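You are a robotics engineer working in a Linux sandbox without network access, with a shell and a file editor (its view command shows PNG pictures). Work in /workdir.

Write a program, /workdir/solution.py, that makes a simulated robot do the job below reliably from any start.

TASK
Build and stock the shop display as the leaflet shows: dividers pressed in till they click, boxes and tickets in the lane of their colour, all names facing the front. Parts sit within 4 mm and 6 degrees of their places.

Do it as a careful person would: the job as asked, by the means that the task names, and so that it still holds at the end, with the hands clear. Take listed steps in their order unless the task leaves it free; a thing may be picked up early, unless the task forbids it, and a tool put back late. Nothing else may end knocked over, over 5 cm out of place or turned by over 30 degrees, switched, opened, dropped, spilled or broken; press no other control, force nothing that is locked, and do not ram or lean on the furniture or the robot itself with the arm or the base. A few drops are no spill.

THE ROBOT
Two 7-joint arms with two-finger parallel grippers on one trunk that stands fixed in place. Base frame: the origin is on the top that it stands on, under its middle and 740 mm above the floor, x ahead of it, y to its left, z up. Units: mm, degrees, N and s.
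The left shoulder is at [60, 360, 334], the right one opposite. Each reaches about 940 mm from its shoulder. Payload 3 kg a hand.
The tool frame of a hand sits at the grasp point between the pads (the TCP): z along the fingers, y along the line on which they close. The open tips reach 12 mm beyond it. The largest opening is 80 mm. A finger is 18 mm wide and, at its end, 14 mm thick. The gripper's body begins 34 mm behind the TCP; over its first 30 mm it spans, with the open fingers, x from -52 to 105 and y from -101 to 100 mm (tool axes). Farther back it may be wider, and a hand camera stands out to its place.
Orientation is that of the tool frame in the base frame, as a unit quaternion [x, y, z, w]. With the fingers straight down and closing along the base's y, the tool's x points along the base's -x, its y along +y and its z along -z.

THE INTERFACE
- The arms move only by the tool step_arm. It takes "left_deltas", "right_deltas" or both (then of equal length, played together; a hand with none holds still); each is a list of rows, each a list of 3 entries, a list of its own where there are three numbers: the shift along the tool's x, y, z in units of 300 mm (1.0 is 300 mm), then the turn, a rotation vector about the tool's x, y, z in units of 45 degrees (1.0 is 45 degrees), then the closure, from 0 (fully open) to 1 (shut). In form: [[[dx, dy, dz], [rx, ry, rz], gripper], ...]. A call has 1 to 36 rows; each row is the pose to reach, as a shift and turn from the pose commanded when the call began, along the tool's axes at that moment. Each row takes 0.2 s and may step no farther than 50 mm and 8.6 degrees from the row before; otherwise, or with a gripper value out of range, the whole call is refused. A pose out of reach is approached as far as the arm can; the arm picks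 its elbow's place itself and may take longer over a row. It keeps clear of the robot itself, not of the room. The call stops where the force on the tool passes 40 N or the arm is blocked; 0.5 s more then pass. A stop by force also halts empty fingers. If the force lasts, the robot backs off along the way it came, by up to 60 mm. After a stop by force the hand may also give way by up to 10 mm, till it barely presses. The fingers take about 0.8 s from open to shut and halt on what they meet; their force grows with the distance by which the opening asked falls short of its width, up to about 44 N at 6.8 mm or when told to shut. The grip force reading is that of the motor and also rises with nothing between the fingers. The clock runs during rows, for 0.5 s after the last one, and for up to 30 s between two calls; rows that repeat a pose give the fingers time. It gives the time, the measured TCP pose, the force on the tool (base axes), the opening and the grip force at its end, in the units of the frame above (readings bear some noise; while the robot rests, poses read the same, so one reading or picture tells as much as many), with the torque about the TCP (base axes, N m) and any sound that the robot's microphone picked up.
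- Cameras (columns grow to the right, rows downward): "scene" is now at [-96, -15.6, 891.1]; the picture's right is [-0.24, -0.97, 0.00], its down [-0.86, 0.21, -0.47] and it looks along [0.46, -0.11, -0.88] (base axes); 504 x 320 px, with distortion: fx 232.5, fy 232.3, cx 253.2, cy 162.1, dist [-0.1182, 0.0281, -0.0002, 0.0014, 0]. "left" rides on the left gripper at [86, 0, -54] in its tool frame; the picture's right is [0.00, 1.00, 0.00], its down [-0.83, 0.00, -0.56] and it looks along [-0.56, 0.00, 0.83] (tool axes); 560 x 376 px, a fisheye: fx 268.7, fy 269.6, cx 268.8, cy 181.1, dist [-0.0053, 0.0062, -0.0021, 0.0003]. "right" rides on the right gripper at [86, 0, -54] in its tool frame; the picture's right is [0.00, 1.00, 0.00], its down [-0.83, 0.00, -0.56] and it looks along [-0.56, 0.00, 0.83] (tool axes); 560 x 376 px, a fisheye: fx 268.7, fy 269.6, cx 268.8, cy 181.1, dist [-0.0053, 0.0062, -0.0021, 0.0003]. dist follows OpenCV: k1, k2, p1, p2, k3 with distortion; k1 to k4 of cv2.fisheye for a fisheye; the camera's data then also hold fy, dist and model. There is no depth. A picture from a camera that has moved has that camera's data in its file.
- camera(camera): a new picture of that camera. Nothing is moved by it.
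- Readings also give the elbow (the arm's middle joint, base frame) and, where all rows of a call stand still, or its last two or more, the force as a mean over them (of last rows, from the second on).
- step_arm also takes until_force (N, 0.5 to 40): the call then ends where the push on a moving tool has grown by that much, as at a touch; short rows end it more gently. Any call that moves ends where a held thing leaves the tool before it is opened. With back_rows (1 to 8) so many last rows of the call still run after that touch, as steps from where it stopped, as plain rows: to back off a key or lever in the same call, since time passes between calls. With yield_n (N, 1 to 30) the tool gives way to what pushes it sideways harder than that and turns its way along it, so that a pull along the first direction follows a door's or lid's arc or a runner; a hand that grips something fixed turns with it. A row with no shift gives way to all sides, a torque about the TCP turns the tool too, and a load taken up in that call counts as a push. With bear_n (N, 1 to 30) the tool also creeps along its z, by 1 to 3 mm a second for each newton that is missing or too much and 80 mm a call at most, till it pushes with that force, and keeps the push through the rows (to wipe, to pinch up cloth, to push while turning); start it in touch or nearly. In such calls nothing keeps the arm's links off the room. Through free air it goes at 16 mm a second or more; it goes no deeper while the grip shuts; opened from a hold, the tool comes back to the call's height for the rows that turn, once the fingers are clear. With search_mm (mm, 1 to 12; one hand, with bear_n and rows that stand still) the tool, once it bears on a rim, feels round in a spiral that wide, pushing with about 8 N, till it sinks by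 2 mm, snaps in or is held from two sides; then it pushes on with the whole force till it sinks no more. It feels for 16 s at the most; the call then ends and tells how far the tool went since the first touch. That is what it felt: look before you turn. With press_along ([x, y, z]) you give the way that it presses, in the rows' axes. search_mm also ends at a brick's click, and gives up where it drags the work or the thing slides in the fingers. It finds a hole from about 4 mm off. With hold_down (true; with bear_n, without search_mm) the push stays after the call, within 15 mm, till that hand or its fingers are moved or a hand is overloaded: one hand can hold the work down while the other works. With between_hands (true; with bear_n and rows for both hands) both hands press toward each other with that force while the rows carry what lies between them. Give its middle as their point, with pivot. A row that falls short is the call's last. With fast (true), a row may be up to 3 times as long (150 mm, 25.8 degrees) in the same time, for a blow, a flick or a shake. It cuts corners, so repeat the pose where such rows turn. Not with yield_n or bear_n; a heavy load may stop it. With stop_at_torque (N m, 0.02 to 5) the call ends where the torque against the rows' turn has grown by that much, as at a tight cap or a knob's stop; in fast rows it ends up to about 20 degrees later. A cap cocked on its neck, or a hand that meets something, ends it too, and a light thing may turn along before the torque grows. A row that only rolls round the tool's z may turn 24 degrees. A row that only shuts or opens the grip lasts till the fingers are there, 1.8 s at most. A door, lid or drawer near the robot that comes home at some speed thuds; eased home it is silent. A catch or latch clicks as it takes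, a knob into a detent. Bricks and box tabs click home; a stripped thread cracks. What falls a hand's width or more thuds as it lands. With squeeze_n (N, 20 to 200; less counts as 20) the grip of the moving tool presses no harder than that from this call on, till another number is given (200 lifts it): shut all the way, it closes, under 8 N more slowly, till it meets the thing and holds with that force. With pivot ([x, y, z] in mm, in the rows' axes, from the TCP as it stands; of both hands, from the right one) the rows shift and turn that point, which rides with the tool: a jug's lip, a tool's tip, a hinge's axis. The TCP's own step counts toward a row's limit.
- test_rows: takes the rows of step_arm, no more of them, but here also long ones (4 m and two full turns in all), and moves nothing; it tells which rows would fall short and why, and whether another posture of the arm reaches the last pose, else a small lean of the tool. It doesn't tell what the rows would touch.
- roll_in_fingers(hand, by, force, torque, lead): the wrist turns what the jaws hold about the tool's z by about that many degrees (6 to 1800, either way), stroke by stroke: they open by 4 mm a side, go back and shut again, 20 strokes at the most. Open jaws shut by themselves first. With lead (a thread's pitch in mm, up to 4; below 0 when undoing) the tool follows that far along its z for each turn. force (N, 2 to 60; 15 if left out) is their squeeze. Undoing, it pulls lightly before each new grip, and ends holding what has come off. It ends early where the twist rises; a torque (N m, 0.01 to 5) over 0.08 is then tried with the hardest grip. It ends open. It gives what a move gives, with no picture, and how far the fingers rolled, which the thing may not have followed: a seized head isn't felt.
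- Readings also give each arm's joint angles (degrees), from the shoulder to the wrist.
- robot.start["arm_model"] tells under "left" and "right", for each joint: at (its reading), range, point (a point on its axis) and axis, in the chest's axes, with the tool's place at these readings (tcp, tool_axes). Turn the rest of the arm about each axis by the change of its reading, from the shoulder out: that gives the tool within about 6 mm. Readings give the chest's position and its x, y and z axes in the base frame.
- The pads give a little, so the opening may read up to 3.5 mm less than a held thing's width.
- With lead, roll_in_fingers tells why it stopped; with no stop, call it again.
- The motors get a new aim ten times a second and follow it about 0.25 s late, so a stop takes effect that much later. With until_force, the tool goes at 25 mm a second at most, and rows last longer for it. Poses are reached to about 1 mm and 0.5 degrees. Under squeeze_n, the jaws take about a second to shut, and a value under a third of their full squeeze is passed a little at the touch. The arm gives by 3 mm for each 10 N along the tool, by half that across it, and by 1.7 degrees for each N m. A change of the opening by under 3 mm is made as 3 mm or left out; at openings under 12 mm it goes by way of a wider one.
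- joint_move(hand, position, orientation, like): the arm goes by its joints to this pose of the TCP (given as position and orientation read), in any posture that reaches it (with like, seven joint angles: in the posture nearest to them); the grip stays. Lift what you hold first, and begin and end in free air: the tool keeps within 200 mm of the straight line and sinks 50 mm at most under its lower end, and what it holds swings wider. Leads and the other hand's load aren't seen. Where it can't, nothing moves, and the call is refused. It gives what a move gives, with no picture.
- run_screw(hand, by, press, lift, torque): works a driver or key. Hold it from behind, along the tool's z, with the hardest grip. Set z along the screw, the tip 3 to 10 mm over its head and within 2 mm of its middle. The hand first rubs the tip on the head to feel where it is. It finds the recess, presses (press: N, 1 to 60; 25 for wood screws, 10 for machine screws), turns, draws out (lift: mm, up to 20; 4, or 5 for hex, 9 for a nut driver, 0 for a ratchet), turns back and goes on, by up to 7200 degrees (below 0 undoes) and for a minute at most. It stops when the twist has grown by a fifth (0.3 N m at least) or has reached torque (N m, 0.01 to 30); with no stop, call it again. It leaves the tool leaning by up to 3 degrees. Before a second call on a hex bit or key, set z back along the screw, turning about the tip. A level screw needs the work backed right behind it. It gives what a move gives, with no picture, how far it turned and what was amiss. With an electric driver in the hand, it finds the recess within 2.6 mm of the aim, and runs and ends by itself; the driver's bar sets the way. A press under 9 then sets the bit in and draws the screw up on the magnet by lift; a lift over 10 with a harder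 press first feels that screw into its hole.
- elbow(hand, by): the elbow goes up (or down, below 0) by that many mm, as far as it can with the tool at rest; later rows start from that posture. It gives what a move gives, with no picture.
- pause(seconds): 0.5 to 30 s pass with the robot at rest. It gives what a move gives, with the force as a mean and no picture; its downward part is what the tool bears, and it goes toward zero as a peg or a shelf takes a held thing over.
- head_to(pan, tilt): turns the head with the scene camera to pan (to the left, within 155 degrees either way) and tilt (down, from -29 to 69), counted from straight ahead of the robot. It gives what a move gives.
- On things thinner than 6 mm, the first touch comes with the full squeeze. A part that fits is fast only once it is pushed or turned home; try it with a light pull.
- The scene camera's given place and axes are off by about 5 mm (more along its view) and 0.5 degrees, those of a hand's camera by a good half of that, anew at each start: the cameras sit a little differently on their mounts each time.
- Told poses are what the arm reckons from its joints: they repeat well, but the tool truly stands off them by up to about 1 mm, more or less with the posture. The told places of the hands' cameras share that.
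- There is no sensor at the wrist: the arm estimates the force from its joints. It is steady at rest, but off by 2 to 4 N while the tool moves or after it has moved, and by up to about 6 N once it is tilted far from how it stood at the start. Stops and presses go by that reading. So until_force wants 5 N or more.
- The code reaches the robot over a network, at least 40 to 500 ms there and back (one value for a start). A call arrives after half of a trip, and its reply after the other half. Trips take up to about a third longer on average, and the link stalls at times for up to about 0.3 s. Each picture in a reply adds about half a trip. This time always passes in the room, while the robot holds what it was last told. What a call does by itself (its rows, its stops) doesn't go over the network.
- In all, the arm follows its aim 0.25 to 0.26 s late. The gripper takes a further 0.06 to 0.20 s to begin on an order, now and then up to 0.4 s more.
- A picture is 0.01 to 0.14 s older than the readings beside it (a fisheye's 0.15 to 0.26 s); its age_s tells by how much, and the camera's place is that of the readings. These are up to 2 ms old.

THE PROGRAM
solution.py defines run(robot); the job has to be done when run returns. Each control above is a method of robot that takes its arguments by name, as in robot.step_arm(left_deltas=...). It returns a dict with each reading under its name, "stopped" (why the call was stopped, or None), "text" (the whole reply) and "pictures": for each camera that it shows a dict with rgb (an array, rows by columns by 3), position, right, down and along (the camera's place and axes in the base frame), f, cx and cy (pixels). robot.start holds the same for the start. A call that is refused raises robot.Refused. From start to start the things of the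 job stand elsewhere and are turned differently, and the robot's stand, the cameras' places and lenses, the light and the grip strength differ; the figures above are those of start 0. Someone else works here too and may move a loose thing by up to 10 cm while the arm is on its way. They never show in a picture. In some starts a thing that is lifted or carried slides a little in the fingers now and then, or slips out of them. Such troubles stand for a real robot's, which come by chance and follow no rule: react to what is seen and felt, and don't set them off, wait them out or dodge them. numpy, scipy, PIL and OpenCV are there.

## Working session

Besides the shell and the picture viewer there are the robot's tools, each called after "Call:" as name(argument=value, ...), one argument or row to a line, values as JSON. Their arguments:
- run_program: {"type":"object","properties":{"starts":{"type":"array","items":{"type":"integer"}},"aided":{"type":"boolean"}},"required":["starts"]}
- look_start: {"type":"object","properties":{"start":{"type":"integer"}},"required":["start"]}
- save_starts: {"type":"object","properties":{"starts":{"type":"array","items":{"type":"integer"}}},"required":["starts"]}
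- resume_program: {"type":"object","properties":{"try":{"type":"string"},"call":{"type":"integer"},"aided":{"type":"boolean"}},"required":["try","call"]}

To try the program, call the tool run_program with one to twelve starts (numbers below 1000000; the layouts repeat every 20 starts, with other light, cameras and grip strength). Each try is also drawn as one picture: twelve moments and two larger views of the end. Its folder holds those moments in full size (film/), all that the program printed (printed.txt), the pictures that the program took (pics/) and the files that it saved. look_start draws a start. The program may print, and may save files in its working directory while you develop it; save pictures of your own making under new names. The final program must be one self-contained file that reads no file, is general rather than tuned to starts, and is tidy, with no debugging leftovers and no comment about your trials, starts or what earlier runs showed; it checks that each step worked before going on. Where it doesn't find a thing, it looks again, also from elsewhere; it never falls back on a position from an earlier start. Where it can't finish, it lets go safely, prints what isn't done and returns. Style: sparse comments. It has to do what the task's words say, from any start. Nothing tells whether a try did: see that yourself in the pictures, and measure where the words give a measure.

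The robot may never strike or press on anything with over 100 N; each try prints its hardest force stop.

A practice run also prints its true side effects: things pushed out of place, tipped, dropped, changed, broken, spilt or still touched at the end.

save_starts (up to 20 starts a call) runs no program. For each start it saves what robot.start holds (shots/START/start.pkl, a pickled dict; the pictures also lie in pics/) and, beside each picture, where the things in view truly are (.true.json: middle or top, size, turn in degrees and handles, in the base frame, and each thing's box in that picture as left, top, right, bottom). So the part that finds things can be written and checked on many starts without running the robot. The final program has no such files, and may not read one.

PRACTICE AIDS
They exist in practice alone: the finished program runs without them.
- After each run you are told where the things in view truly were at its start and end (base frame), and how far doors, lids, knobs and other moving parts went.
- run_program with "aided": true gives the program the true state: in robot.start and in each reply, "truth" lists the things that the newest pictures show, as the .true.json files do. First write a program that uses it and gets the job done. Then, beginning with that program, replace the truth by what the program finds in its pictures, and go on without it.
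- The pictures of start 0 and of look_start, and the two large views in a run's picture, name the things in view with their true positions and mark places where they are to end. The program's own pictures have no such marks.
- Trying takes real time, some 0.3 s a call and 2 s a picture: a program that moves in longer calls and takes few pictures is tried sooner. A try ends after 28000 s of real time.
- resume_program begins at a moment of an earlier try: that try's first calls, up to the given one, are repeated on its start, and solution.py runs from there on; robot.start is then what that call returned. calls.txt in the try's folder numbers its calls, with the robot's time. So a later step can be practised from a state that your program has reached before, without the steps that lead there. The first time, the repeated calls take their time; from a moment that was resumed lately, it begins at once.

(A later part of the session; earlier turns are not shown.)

```bash
cd /workdir && ls -la . src dev runs && cat src/a_geometry.py
```

```text
.:
total 52
drwxr-xr-x  8 agent agent  4096 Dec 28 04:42 .
drwxr-xr-x 22 root  root   4096 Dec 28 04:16 ..
drwxr-xr-x  2 agent agent  4096 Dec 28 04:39 dev
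drwxr-xr-x  2 agent agent  4096 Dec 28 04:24 pics
drwxr-xr-x 10 agent agent  4096 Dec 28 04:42 runs
drwxr-xr-x 22 agent agent  4096 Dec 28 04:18 shots
-rw-r--r--  1 agent agent 13621 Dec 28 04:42 solution.py
drwxr-xr-x  2 agent agent  4096 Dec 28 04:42 src
drwxr-xr-x  3 agent agent  4096 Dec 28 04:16 start0

dev:
total 56
drwxr-xr-x 2 agent agent 4096 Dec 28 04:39 .
drwxr-xr-x 8 agent agent 4096 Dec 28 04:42 ..
-rw-r--r-- 1 agent agent 3609 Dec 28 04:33 base.py
-rw-r--r-- 1 agent agent  176 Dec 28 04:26 cal8.npy
-rw-r--r-- 1 agent agent 1227 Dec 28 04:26 fitbase.py
-rw-r--r-- 1 agent agent 1066 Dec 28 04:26 fitdiv.py
-rw-r--r-- 1 agent agent 1322 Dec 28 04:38 fitrail.py
-rw-r--r-- 1 agent agent 1089 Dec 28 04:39 fitt.py
-rw-r--r-- 1 agent agent 5563 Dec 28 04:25 geo.py
-rw-r--r-- 1 agent agent 1625 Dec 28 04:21 kin.py
-rw-r--r-- 1 agent agent  688 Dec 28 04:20 mont.py
-rw-r--r-- 1 agent agent 1114 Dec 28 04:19 tab.py
-rw-r--r-- 1 agent agent 3074 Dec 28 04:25 vis.py

runs:
total 40
drwxr-xr-x 10 agent agent 4096 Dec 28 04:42 .
drwxr-xr-x  8 agent agent 4096 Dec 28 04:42 ..
drwxr-xr-x  3 agent agent 4096 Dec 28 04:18 002_start1
drwxr-xr-x  4 agent agent 4096 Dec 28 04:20 003_start0
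drwxr-xr-x  4 agent agent 4096 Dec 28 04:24 004_start8
drwxr-xr-x  4 agent agent 4096 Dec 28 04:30 005_start8
drwxr-xr-x  4 agent agent 4096 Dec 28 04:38 006_start8
drwxr-xr-x  4 agent agent 4096 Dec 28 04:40 007_start8
drwxr-xr-x  4 agent agent 4096 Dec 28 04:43 008_start0
drwxr-xr-x  4 agent agent 4096 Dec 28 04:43 008_start2

src:
total 28
drwxr-xr-x 2 agent agent 4096 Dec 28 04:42 .
drwxr-xr-x 8 agent agent 4096 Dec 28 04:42 ..
-rw-r--r-- 1 agent agent 7244 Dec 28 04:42 a_geometry.py
-rw-r--r-- 1 agent agent 4306 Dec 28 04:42 c_arm.py
-rw-r--r-- 1 agent agent  826 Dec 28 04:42 zz_dev.py
"""Builds and stocks the shop display: dividers, rail, boxes, back panel, tickets."""
import itertools

import cv2
import numpy as np
from scipy.spatial.transform import Rotation

X, Y, Z = np.eye(3)
DOWN = np.diag([-1.0, 1.0, -1.0])


class Trouble(Exception):
    """A step did not work; the caller looks again and retries."""


# ---------------------------------------------------------------- geometry

def rot(v):
    return cv2.Rodrigues(np.radians(np.asarray(v, float)))[0]


def rotvec(R):
    return Rotation.from_matrix(R[:3, :3]).as_rotvec(degrees=True)


def pose(t=(0, 0, 0), R=np.eye(3)):
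    T = np.eye(4)
    T[:3, :3], T[:3, 3] = R, t
    return T


def inv(T):
    return pose(-T[:3, :3].T @ T[:3, 3], T[:3, :3].T)


def carry(T, points):
    return np.asarray(points, float) @ T[:3, :3].T + T[:3, 3]


def shifted(T, d):
    return pose(T[:3, 3] + d, T[:3, :3])


def twist(v, about=np.zeros(3)):
    """Shift by v[:3] and turn by v[3:] about a point."""
    R = rot(v[3:])
    return pose(about + v[:3] - R @ about, R)


def unit(v):
    return v / (np.linalg.norm(v, axis=-1, keepdims=True) + 1e-9)


def angle(a, b):
    return np.degrees(np.arccos(np.clip(unit(a) @ unit(b), -1, 1)))


def heading(T):
    return np.degrees(np.arctan2(-T[0, 1], T[1, 1]))


def grid(*axes):
    return np.stack(np.meshgrid(*axes, indexing='ij'), -1).reshape(-1, len(axes))


def spread(lo, hi, step):
    return np.linspace(lo, hi, max(2, int(np.ceil((hi - lo) / step)) + 1))


class Prism:
    """A convex, anticlockwise (x, z) outline drawn out along y."""

    def __init__(self, outline, y0, y1):
        y0, y1 = sorted((y0, y1))
        p = np.array(outline, float)
        n = len(p)
        self.corners = np.array([(x, y, z) for y in (y0, y1) for x, z in p])
        side = np.roll(p, -1, 0) - p
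        self.normals = np.r_[unit(np.c_[side[:, 1], np.zeros(n), -side[:, 0]]), [-Y, Y]]
        self.offsets = np.r_[(self.normals[:n] * self.corners[:n]).sum(1), -y0, y1]
        self.edges = [e for i in range(n) for e in (
            (i, (i + 1) % n, i, n), (n + i, n + (i + 1) % n, i, n + 1), (i, n + i, i, (i - 1) % n))]


def block(x0, x1, y0, y1, z0, z1):
    (x0, x1), (z0, z1) = sorted((x0, x1)), sorted((z0, z1))
    return Prism([(x0, z0), (x1, z0), (x1, z1), (x0, z1)], y0, y1)


class Shape:
    """A union of prisms, with sample points on its edges and its skin."""

    def __init__(self, prisms, step=None):
        self.prisms = prisms
        corners = np.concatenate([p.corners for p in prisms])
        self.lo, self.hi = corners.min(0), corners.max(0)
        self.middle = (self.lo + self.hi) / 2
        self.corners = grid(*zip(self.lo, self.hi))
        if step:
            self.sample_edges(step)

    def distance(self, points):
        return np.min([(points @ p.normals.T - p.offsets).max(-1) for p in self.prisms], 0)

    def sample_edges(self, step):
        rows = []
        for p in self.prisms:
            for a, b, f, g in p.edges:
                a, b = p.corners[a], p.corners[b]
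                n = max(2, int(np.linalg.norm(b - a) / step))
                rows += [(a + (b - a) * (k + 0.5) / n, unit(b - a), p.normals[f], p.normals[g])
                         for k in range(n)]
        at, along, f, g = np.array(rows).transpose(1, 0, 2)
        t = (np.arange(24) + 0.5) * np.pi / 12
        ring = np.cos(t)[:, None, None] * f + np.sin(t)[:, None, None] * np.cross(along, f)
        buried = (self.distance(at + 0.2 * ring) < 0).sum(0)
        keep = (buried != 12) & (buried < 24)
        self.at, self.along, self.faces = at[keep], along[keep], np.stack([f, g])[:, keep]
        self.convex = buried[keep] < 12

    def skin(self, step, grow=0.0):
        out = []
        for p in self.prisms:
            lo, hi = p.corners.min(0) - grow, p.corners.max(0) + grow
            points = grid(*[spread(a, b, step) for a, b in zip(lo, hi)])
            out.append(points[np.abs(self.distance(points) - grow) < 0.6])
        return np.concatenate(out)

    def hides(self, eye, points):
        d = points - eye
        near = 1 - 0.4 / np.linalg.norm(d, axis=1)
        hidden = np.zeros(len(points), bool)
        for p in self.prisms:
            rate = d @ p.normals.T + 1e-9
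            t = (p.offsets - 0.05 - p.normals @ eye) / rate
            enter = np.where(rate < 0, t, -np.inf).max(1)
            leave = np.where(rate > 0, t, np.inf).min(1)
            hidden |= (enter < leave) & (enter < near) & (leave > 0)
        return hidden


# The kit. A part's x runs to its back, y to the left, z up from its foot.
LANES = {'teal': 54.0, 'orange': 0.0, 'purple': -54.0}
SLOTS = (81.0, 27.0, -27.0, -81.0)
BOARD = 9.0


def notched(height):
    cuts = [-91] + [y + s * 2.5 for y in sorted(SLOTS) for s in (-1, 1)] + [91]
    return [block(-2, 2, -91, 91, 14.3, height)] + [
        block(-2, 2, a, b, 0, 14.3) for a, b in zip(cuts[::2], cuts[1::2])]


BASE = Shape(
    [block(-62, 62, -96, 96, 0, 9)]
    + [b for y in LANES.values() for b in (
        block(-39.2, -6.2, y - 23.6, y + 23.6, 9, 21), block(-6.2, 39.2, y - 24.5, y + 24.5, 9, 44.4),
        block(-6.2, 1.6, y - 21.6, y + 21.6, 44.4, 50))]
    + [block(-39.2, 39.2, s * 84.6, s * 91, 9, 21) for s in (1, -1)]
    + [block(s * 53, s * 58, y - 2.8, y + 2.8, 9, 17) for s in (1, -1) for y in SLOTS], 4)
DIVIDER = Shape(
    [Prism([(-39.5, 0), (39.5, 0), (39.5, 60), (34.6, 66), (-35.8, 41.8), (-39.5, 35.5)], -2, 2),
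     block(-44.5, -39.5, -2, 2, 0, 14), block(39.5, 44.5, -2, 2, 0, 14),
     block(-52, -44.5, -2, 2, 0, 25.2), block(44.5, 52, -2, 2, 0, 38.5)], 2)
RAIL = Shape(notched(34) + [b for y in LANES.values() for b in (
    block(-9, -6, y - 23.5, y + 23.5, 0, 14), block(-6, -2, y - 23.5, y + 23.5, 0, 3))], 2.5)
PANEL = Shape(notched(152), 3)
BOX = Shape([block(-13, 13, -23, 23, 0, 72)], 2)
TICKET = Shape([block(-1.5, 1.5, -20, 20, 0, 38)], 1.5)
DIVIDER_HOLDER = Shape([block(a * 22, a * 38, b * 3, b * 7.4, 0, 14) for a in (1, -1) for b in (1, -1)], 2)
TICKET_HOLDER = Shape([block(a * 2.4, a * 6.5, b * 2.7, b * 18.6, 0, 11.7) for a in (1, -1) for b in (1, -1)], 1.5)
RAIL_HOLDER = Shape([block(-14, 7, -96, 96, 0, 6)])

# The hand, in the tool's frame.
PALM = [block(-19, 19, -101, 101, -64, -34), block(-25, 25, -101, 101, -100, -64)]
FITTINGS = [block(-52, -19, -25, 25, -82, -42), block(74, 105, -16, 16, -86, -47),
            block(25, 74, -8, 8, -98, -68), block(-45, 45, -45, 45, -220, -100)]
MOUNT = pose((86.2, 0, -54.5), np.array([[0, -0.8269, -0.5624], [1, 0, 0], [0, -0.5624, 0.8269]]))


def fingers(opening, grow=0.0):
    return [block(-x - grow, x + grow, s * (opening / 2 + y0 - grow), s * (opening / 2 + y1 + grow),
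                  z0 - grow, z1 + grow)
            for s in (1, -1) for x, y0, y1, z0, z1 in (
                (9, 0, 14, -6, 12), (10, 6, 21, -14, -6), (10.5, 8, 27, -34, -14))]


def hand_turn(yaw, tilt=0.0):
    """Fingers down, turned by yaw; a positive tilt lifts the camera's side."""
    return rot(Z * yaw) @ rot(Y * tilt) @ DOWN


def aimed(target, yaw, down, distance):
    """The tool pose whose camera looks at the target."""
    R = hand_turn(yaw, down - 55.8)
    return pose(np.asarray(target) - R @ (distance * MOUNT[:3, 2] + MOUNT[:3, 3]), R)
```

```bash
cd /workdir && cat src/c_arm.py && cat /tmp/survey.py && cat src/zz_dev.py && cat dev/mont.py && ls runs/008_start0 runs/008_start0/pics
```

```text
# ---------------------------------------------------------------- arms

class Arm:
    def __init__(self, robot, name):
        self.robot, self.name = robot, name
        self.side = 1 if name == 'left' else -1
        start = robot.start
        self.shoulder = (np.array(start['chest position'])
                         + np.array(start['arm_model'][name]['point'][0]) @ np.array(start['chest axes']))
        self.mount_error = np.eye(4)
        self.palette = None
        self.load, self.grasp = None, None
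        self.heard = ''
        self.read(start)
        self.aim = self.tool
        self.asked = min(self.opening, 80.0)

    def read(self, reply):
        name = self.name
        self.tool = pose(reply[name + '_position'], Rotation.from_quat(reply[name + '_orientation']).as_matrix())
        self.force = np.array(reply[name + '_contact_force'])
        self.opening = reply[name + '_grip_width']
        self.heard += ' '.join(line for line in reply['text'].split('\n') if line.startswith('heard'))

    def split(self, T):
        """The tool's lean, its turn, and the turn's distance from the middle of the wrist's range."""
        axis = np.cross(-Z, T[:3, 2])
        lean = unit(axis) * np.degrees(np.arctan2(np.linalg.norm(axis), -T[2, 2]))
        reach = T[:3, 3] - 207 * T[:3, 2] - self.shoulder
        middle = np.degrees(np.arctan2(reach[1], reach[0])) - 45 * self.side
        off = (heading(rot(-lean) @ T[:3, :3]) - middle + 180) % 360 - 180
        return lean, middle + off, off

    def reaches(self, T, margin=10.0):
        flange = T[:3, 3] - 207 * T[:3, 2] - self.shoulder
        out = unit(flange * (1, 1, 0))
        wrist = flange - 88 * unit(out - (out @ T[:3, 2]) * T[:3, 2])
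        return (215 + margin < np.linalg.norm(wrist) < 712 - margin
                and abs(self.split(T)[2]) < 155 - margin)

    def line(self, A, B, step=35.0, turn=7.5):
        (lean0, yaw0, _), (lean1, yaw1, _) = self.split(A), self.split(B)
        d = B[:3, 3] - A[:3, 3]
        n = int(np.ceil(max(1, np.linalg.norm(d) / step,
                            np.hypot(np.linalg.norm(lean1 - lean0), yaw1 - yaw0) / turn)))
        return [pose(A[:3, 3] + d * t, rot(lean0 + (lean1 - lean0) * t) @ hand_turn(yaw0 + (yaw1 - yaw0) * t))
                for t in np.arange(1, n + 1) / n]

    def play(self, path, touching=False, **options):
        """Runs through the poses; True if the guard on the force ended the move."""
        while path:
            back = inv(self.aim)
            n = next((k for k, T in enumerate(path[:36]) if np.linalg.norm(rotvec(back @ T)) > 165), 36)
            part, path = path[:n], path[n:]
            rows = [[list(D[:3, 3] / 300), list(rotvec(D) / 45), float(1 - self.asked / 80)]
                    for D in (back @ T for T in part)]
            reply = self.robot.step_arm(**{self.name + '_deltas': rows}, **options)
            self.read(reply)
            start, self.aim = self.aim, part[-1]
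            miss = self.tool[:3, 3] - self.aim[:3, 3]
            skew = rotvec(self.tool @ inv(self.aim))
            if reply['stopped']:
                self.aim = self.tool
                if 'as much as was asked' in reply['stopped']:
                    return True
                raise Trouble(reply['stopped'].split(';')[0])
            if touching:
                continue
            if np.linalg.norm(miss) > 5 or np.linalg.norm(skew) > 3:
                self.aim = self.tool
                raise Trouble(f'the {self.name} arm fell short')
            # Rows count from the commanded pose, which is only known through the readings.
            gain = min(1.0, 0.4 + np.linalg.norm(self.aim[:3, 3] - start[:3, 3]) / 300)
            self.aim = pose(self.aim[:3, 3] + gain * miss, rot(0.3 * skew) @ self.aim[:3, :3])
        return False

    def move(self, *goals, step=35.0, **options):
        path, at = [], self.aim
        for goal in goals:
            path += self.line(at, goal, step)
            at = goal
        return self.play(path + [at], **options)

    def grip(self, opening, **options):
        self.asked = opening
        self.play([self.aim] * 2, touching=True, **options)

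    def look(self):
        reply = self.robot.camera(camera=self.name)
        return View(reply['pictures'][self.name], self)

class View:
    def __init__(s, pic, arm): pass
def run(robot):
    import pickle
    L, R = Arm(robot, 'left'), Arm(robot, 'right')
    t = [t for t in robot.start['truth'] if t['name'] == 'teal price ticket'][0]['centre']
    B = np.array([t[0] + 100, t[1] - 260, 9.]) + np.r_[np.random.uniform(-8, 8, 2), 0]
    park = lambda a: pose((420, a.side * 400, 330), DOWN)
    for a in (L, R): a.move(park(a))
    robot.camera(camera='scene')
    for a in (R, L):
        s = a.side
        a.move(pose(B + [60, s * 60, 260], DOWN))
        for yaw, down in ((0, 85), (-s * 90, 55), (-s * 180, 65)):
            a.move(aimed(B + [0, 0, 25], yaw, down, 200)); a.look()
        if a is R:
            views = [((-40, -200), 0, 85, 290), ((-40, -340), 0, 85, 290), ((60, -270), 120, 65, 330), ((70, -200), 0, 90, 290)]
        else:
            views = [((20, 240), -130, 55, 290), ((20, 260), -200, 60, 280), ((10, 300), 0, 80, 260), ((10, 190), 20, 70, 260)]
        a.move(shifted(a.aim, Z * 100))
        for at, yaw, down, d in views:
            T = aimed(B + [*at, 20], yaw, down, d)
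            try: a.move(T)
            except Trouble as e: print(e, T[:3, 3].round(), a.tool[:3, 3], a.reaches(T))
            a.look()
        a.move(park(a))

# ---- dev hook
import pickle as _pickle
_run = run
class _Spy:
    def __init__(s, r): s._r = r; s.start = r.start; s.Refused = r.Refused; s.log = [('start', {}, r.start)]
    def __getattr__(s, n):
        def f(**k):
            out = getattr(s._r, n)(**k)
            keep = {a: b for a, b in out.items() if a != 'pictures'}
            keep['pictures'] = {c: {a: (b if a != 'rgb' else cv2.imencode('.png', b)[1]) for a, b in p.items()} for c, p in out['pictures'].items()}
            s.log.append((n, k, keep))
            if out.get('stopped') and 'as much as was asked' not in out['stopped']: open('stops.txt', 'a').write(f"{len(s.log) - 1} {out['stopped']}\n")
            return out
        return f
def run(robot):
    spy = _Spy(robot)
    try: _run(spy)
    finally: _pickle.dump(spy.log, open('log.pkl', 'wb'))
import sys,pickle,numpy as np
from PIL import Image
# mont.py out scale cols files...
out,sc,cols=sys.argv[1],float(sys.argv[2]),int(sys.argv[3])
ims=[]
for f in sys.argv[4:]:
    if f.endswith('.pkl'):
        p=pickle.load(open(f,'rb')); im=Image.fromarray(p['rgb'])
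        if p['model']=='fisheye': im=im.rotate(180)
    else:
        im=Image.open(f).convert('RGB')
        if im.size==(560,376): im=im.rotate(180)
    ims.append(im.resize((int(im.width*sc),int(im.height*sc)),Image.LANCZOS))
w=max(i.width for i in ims);h=max(i.height for i in ims)
W=Image.new('RGB',(w*cols,h*((len(ims)+cols-1)//cols)))
for i,im in enumerate(ims): W.paste(im,(w*(i%cols),h*(i//cols)))
W.save(out)
runs/008_start0:
calls.txt
film
film.png
log.pkl
pics
printed.txt
solution.py

runs/008_start0/pics:
000_left.json
000_left.png
000_right.json
000_right.png
000_scene.json
000_scene.png
003_scene.json
003_scene.png
006_right.json
006_right.png
009_right.json
009_right.png
011_right.json
011_right.png
017_right.json
017_right.png
019_right.json
019_right.png
022_right.json
022_right.png
024_right.json
024_right.png
030_left.json
030_left.png
032_left.json
032_left.png
035_left.json
035_left.png
038_left.json
038_left.png
041_left.json
041_left.png
045_left.json
045_left.png
047_left.json
047_left.png
```

```bash
cd /workdir && P=runs/008_start0/pics; python dev/mont.py /tmp/m1.png 1 3 $P/006_right.png $P/009_right.png $P/011_right.png $P/017_right.png $P/019_right.png $P/022_right.png $P/024_right.png $P/003_scene.png; python dev/mont.py /tmp/m2.png 1 3 $P/03*_left.png $P/04*_left.png; cat runs/008_start0/calls.txt | tail -5
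```

```text
35 66.0 s step_arm
36 66.1 s camera
37 67.9 s step_arm
38 68.1 s camera
39 71.0 s step_arm
```

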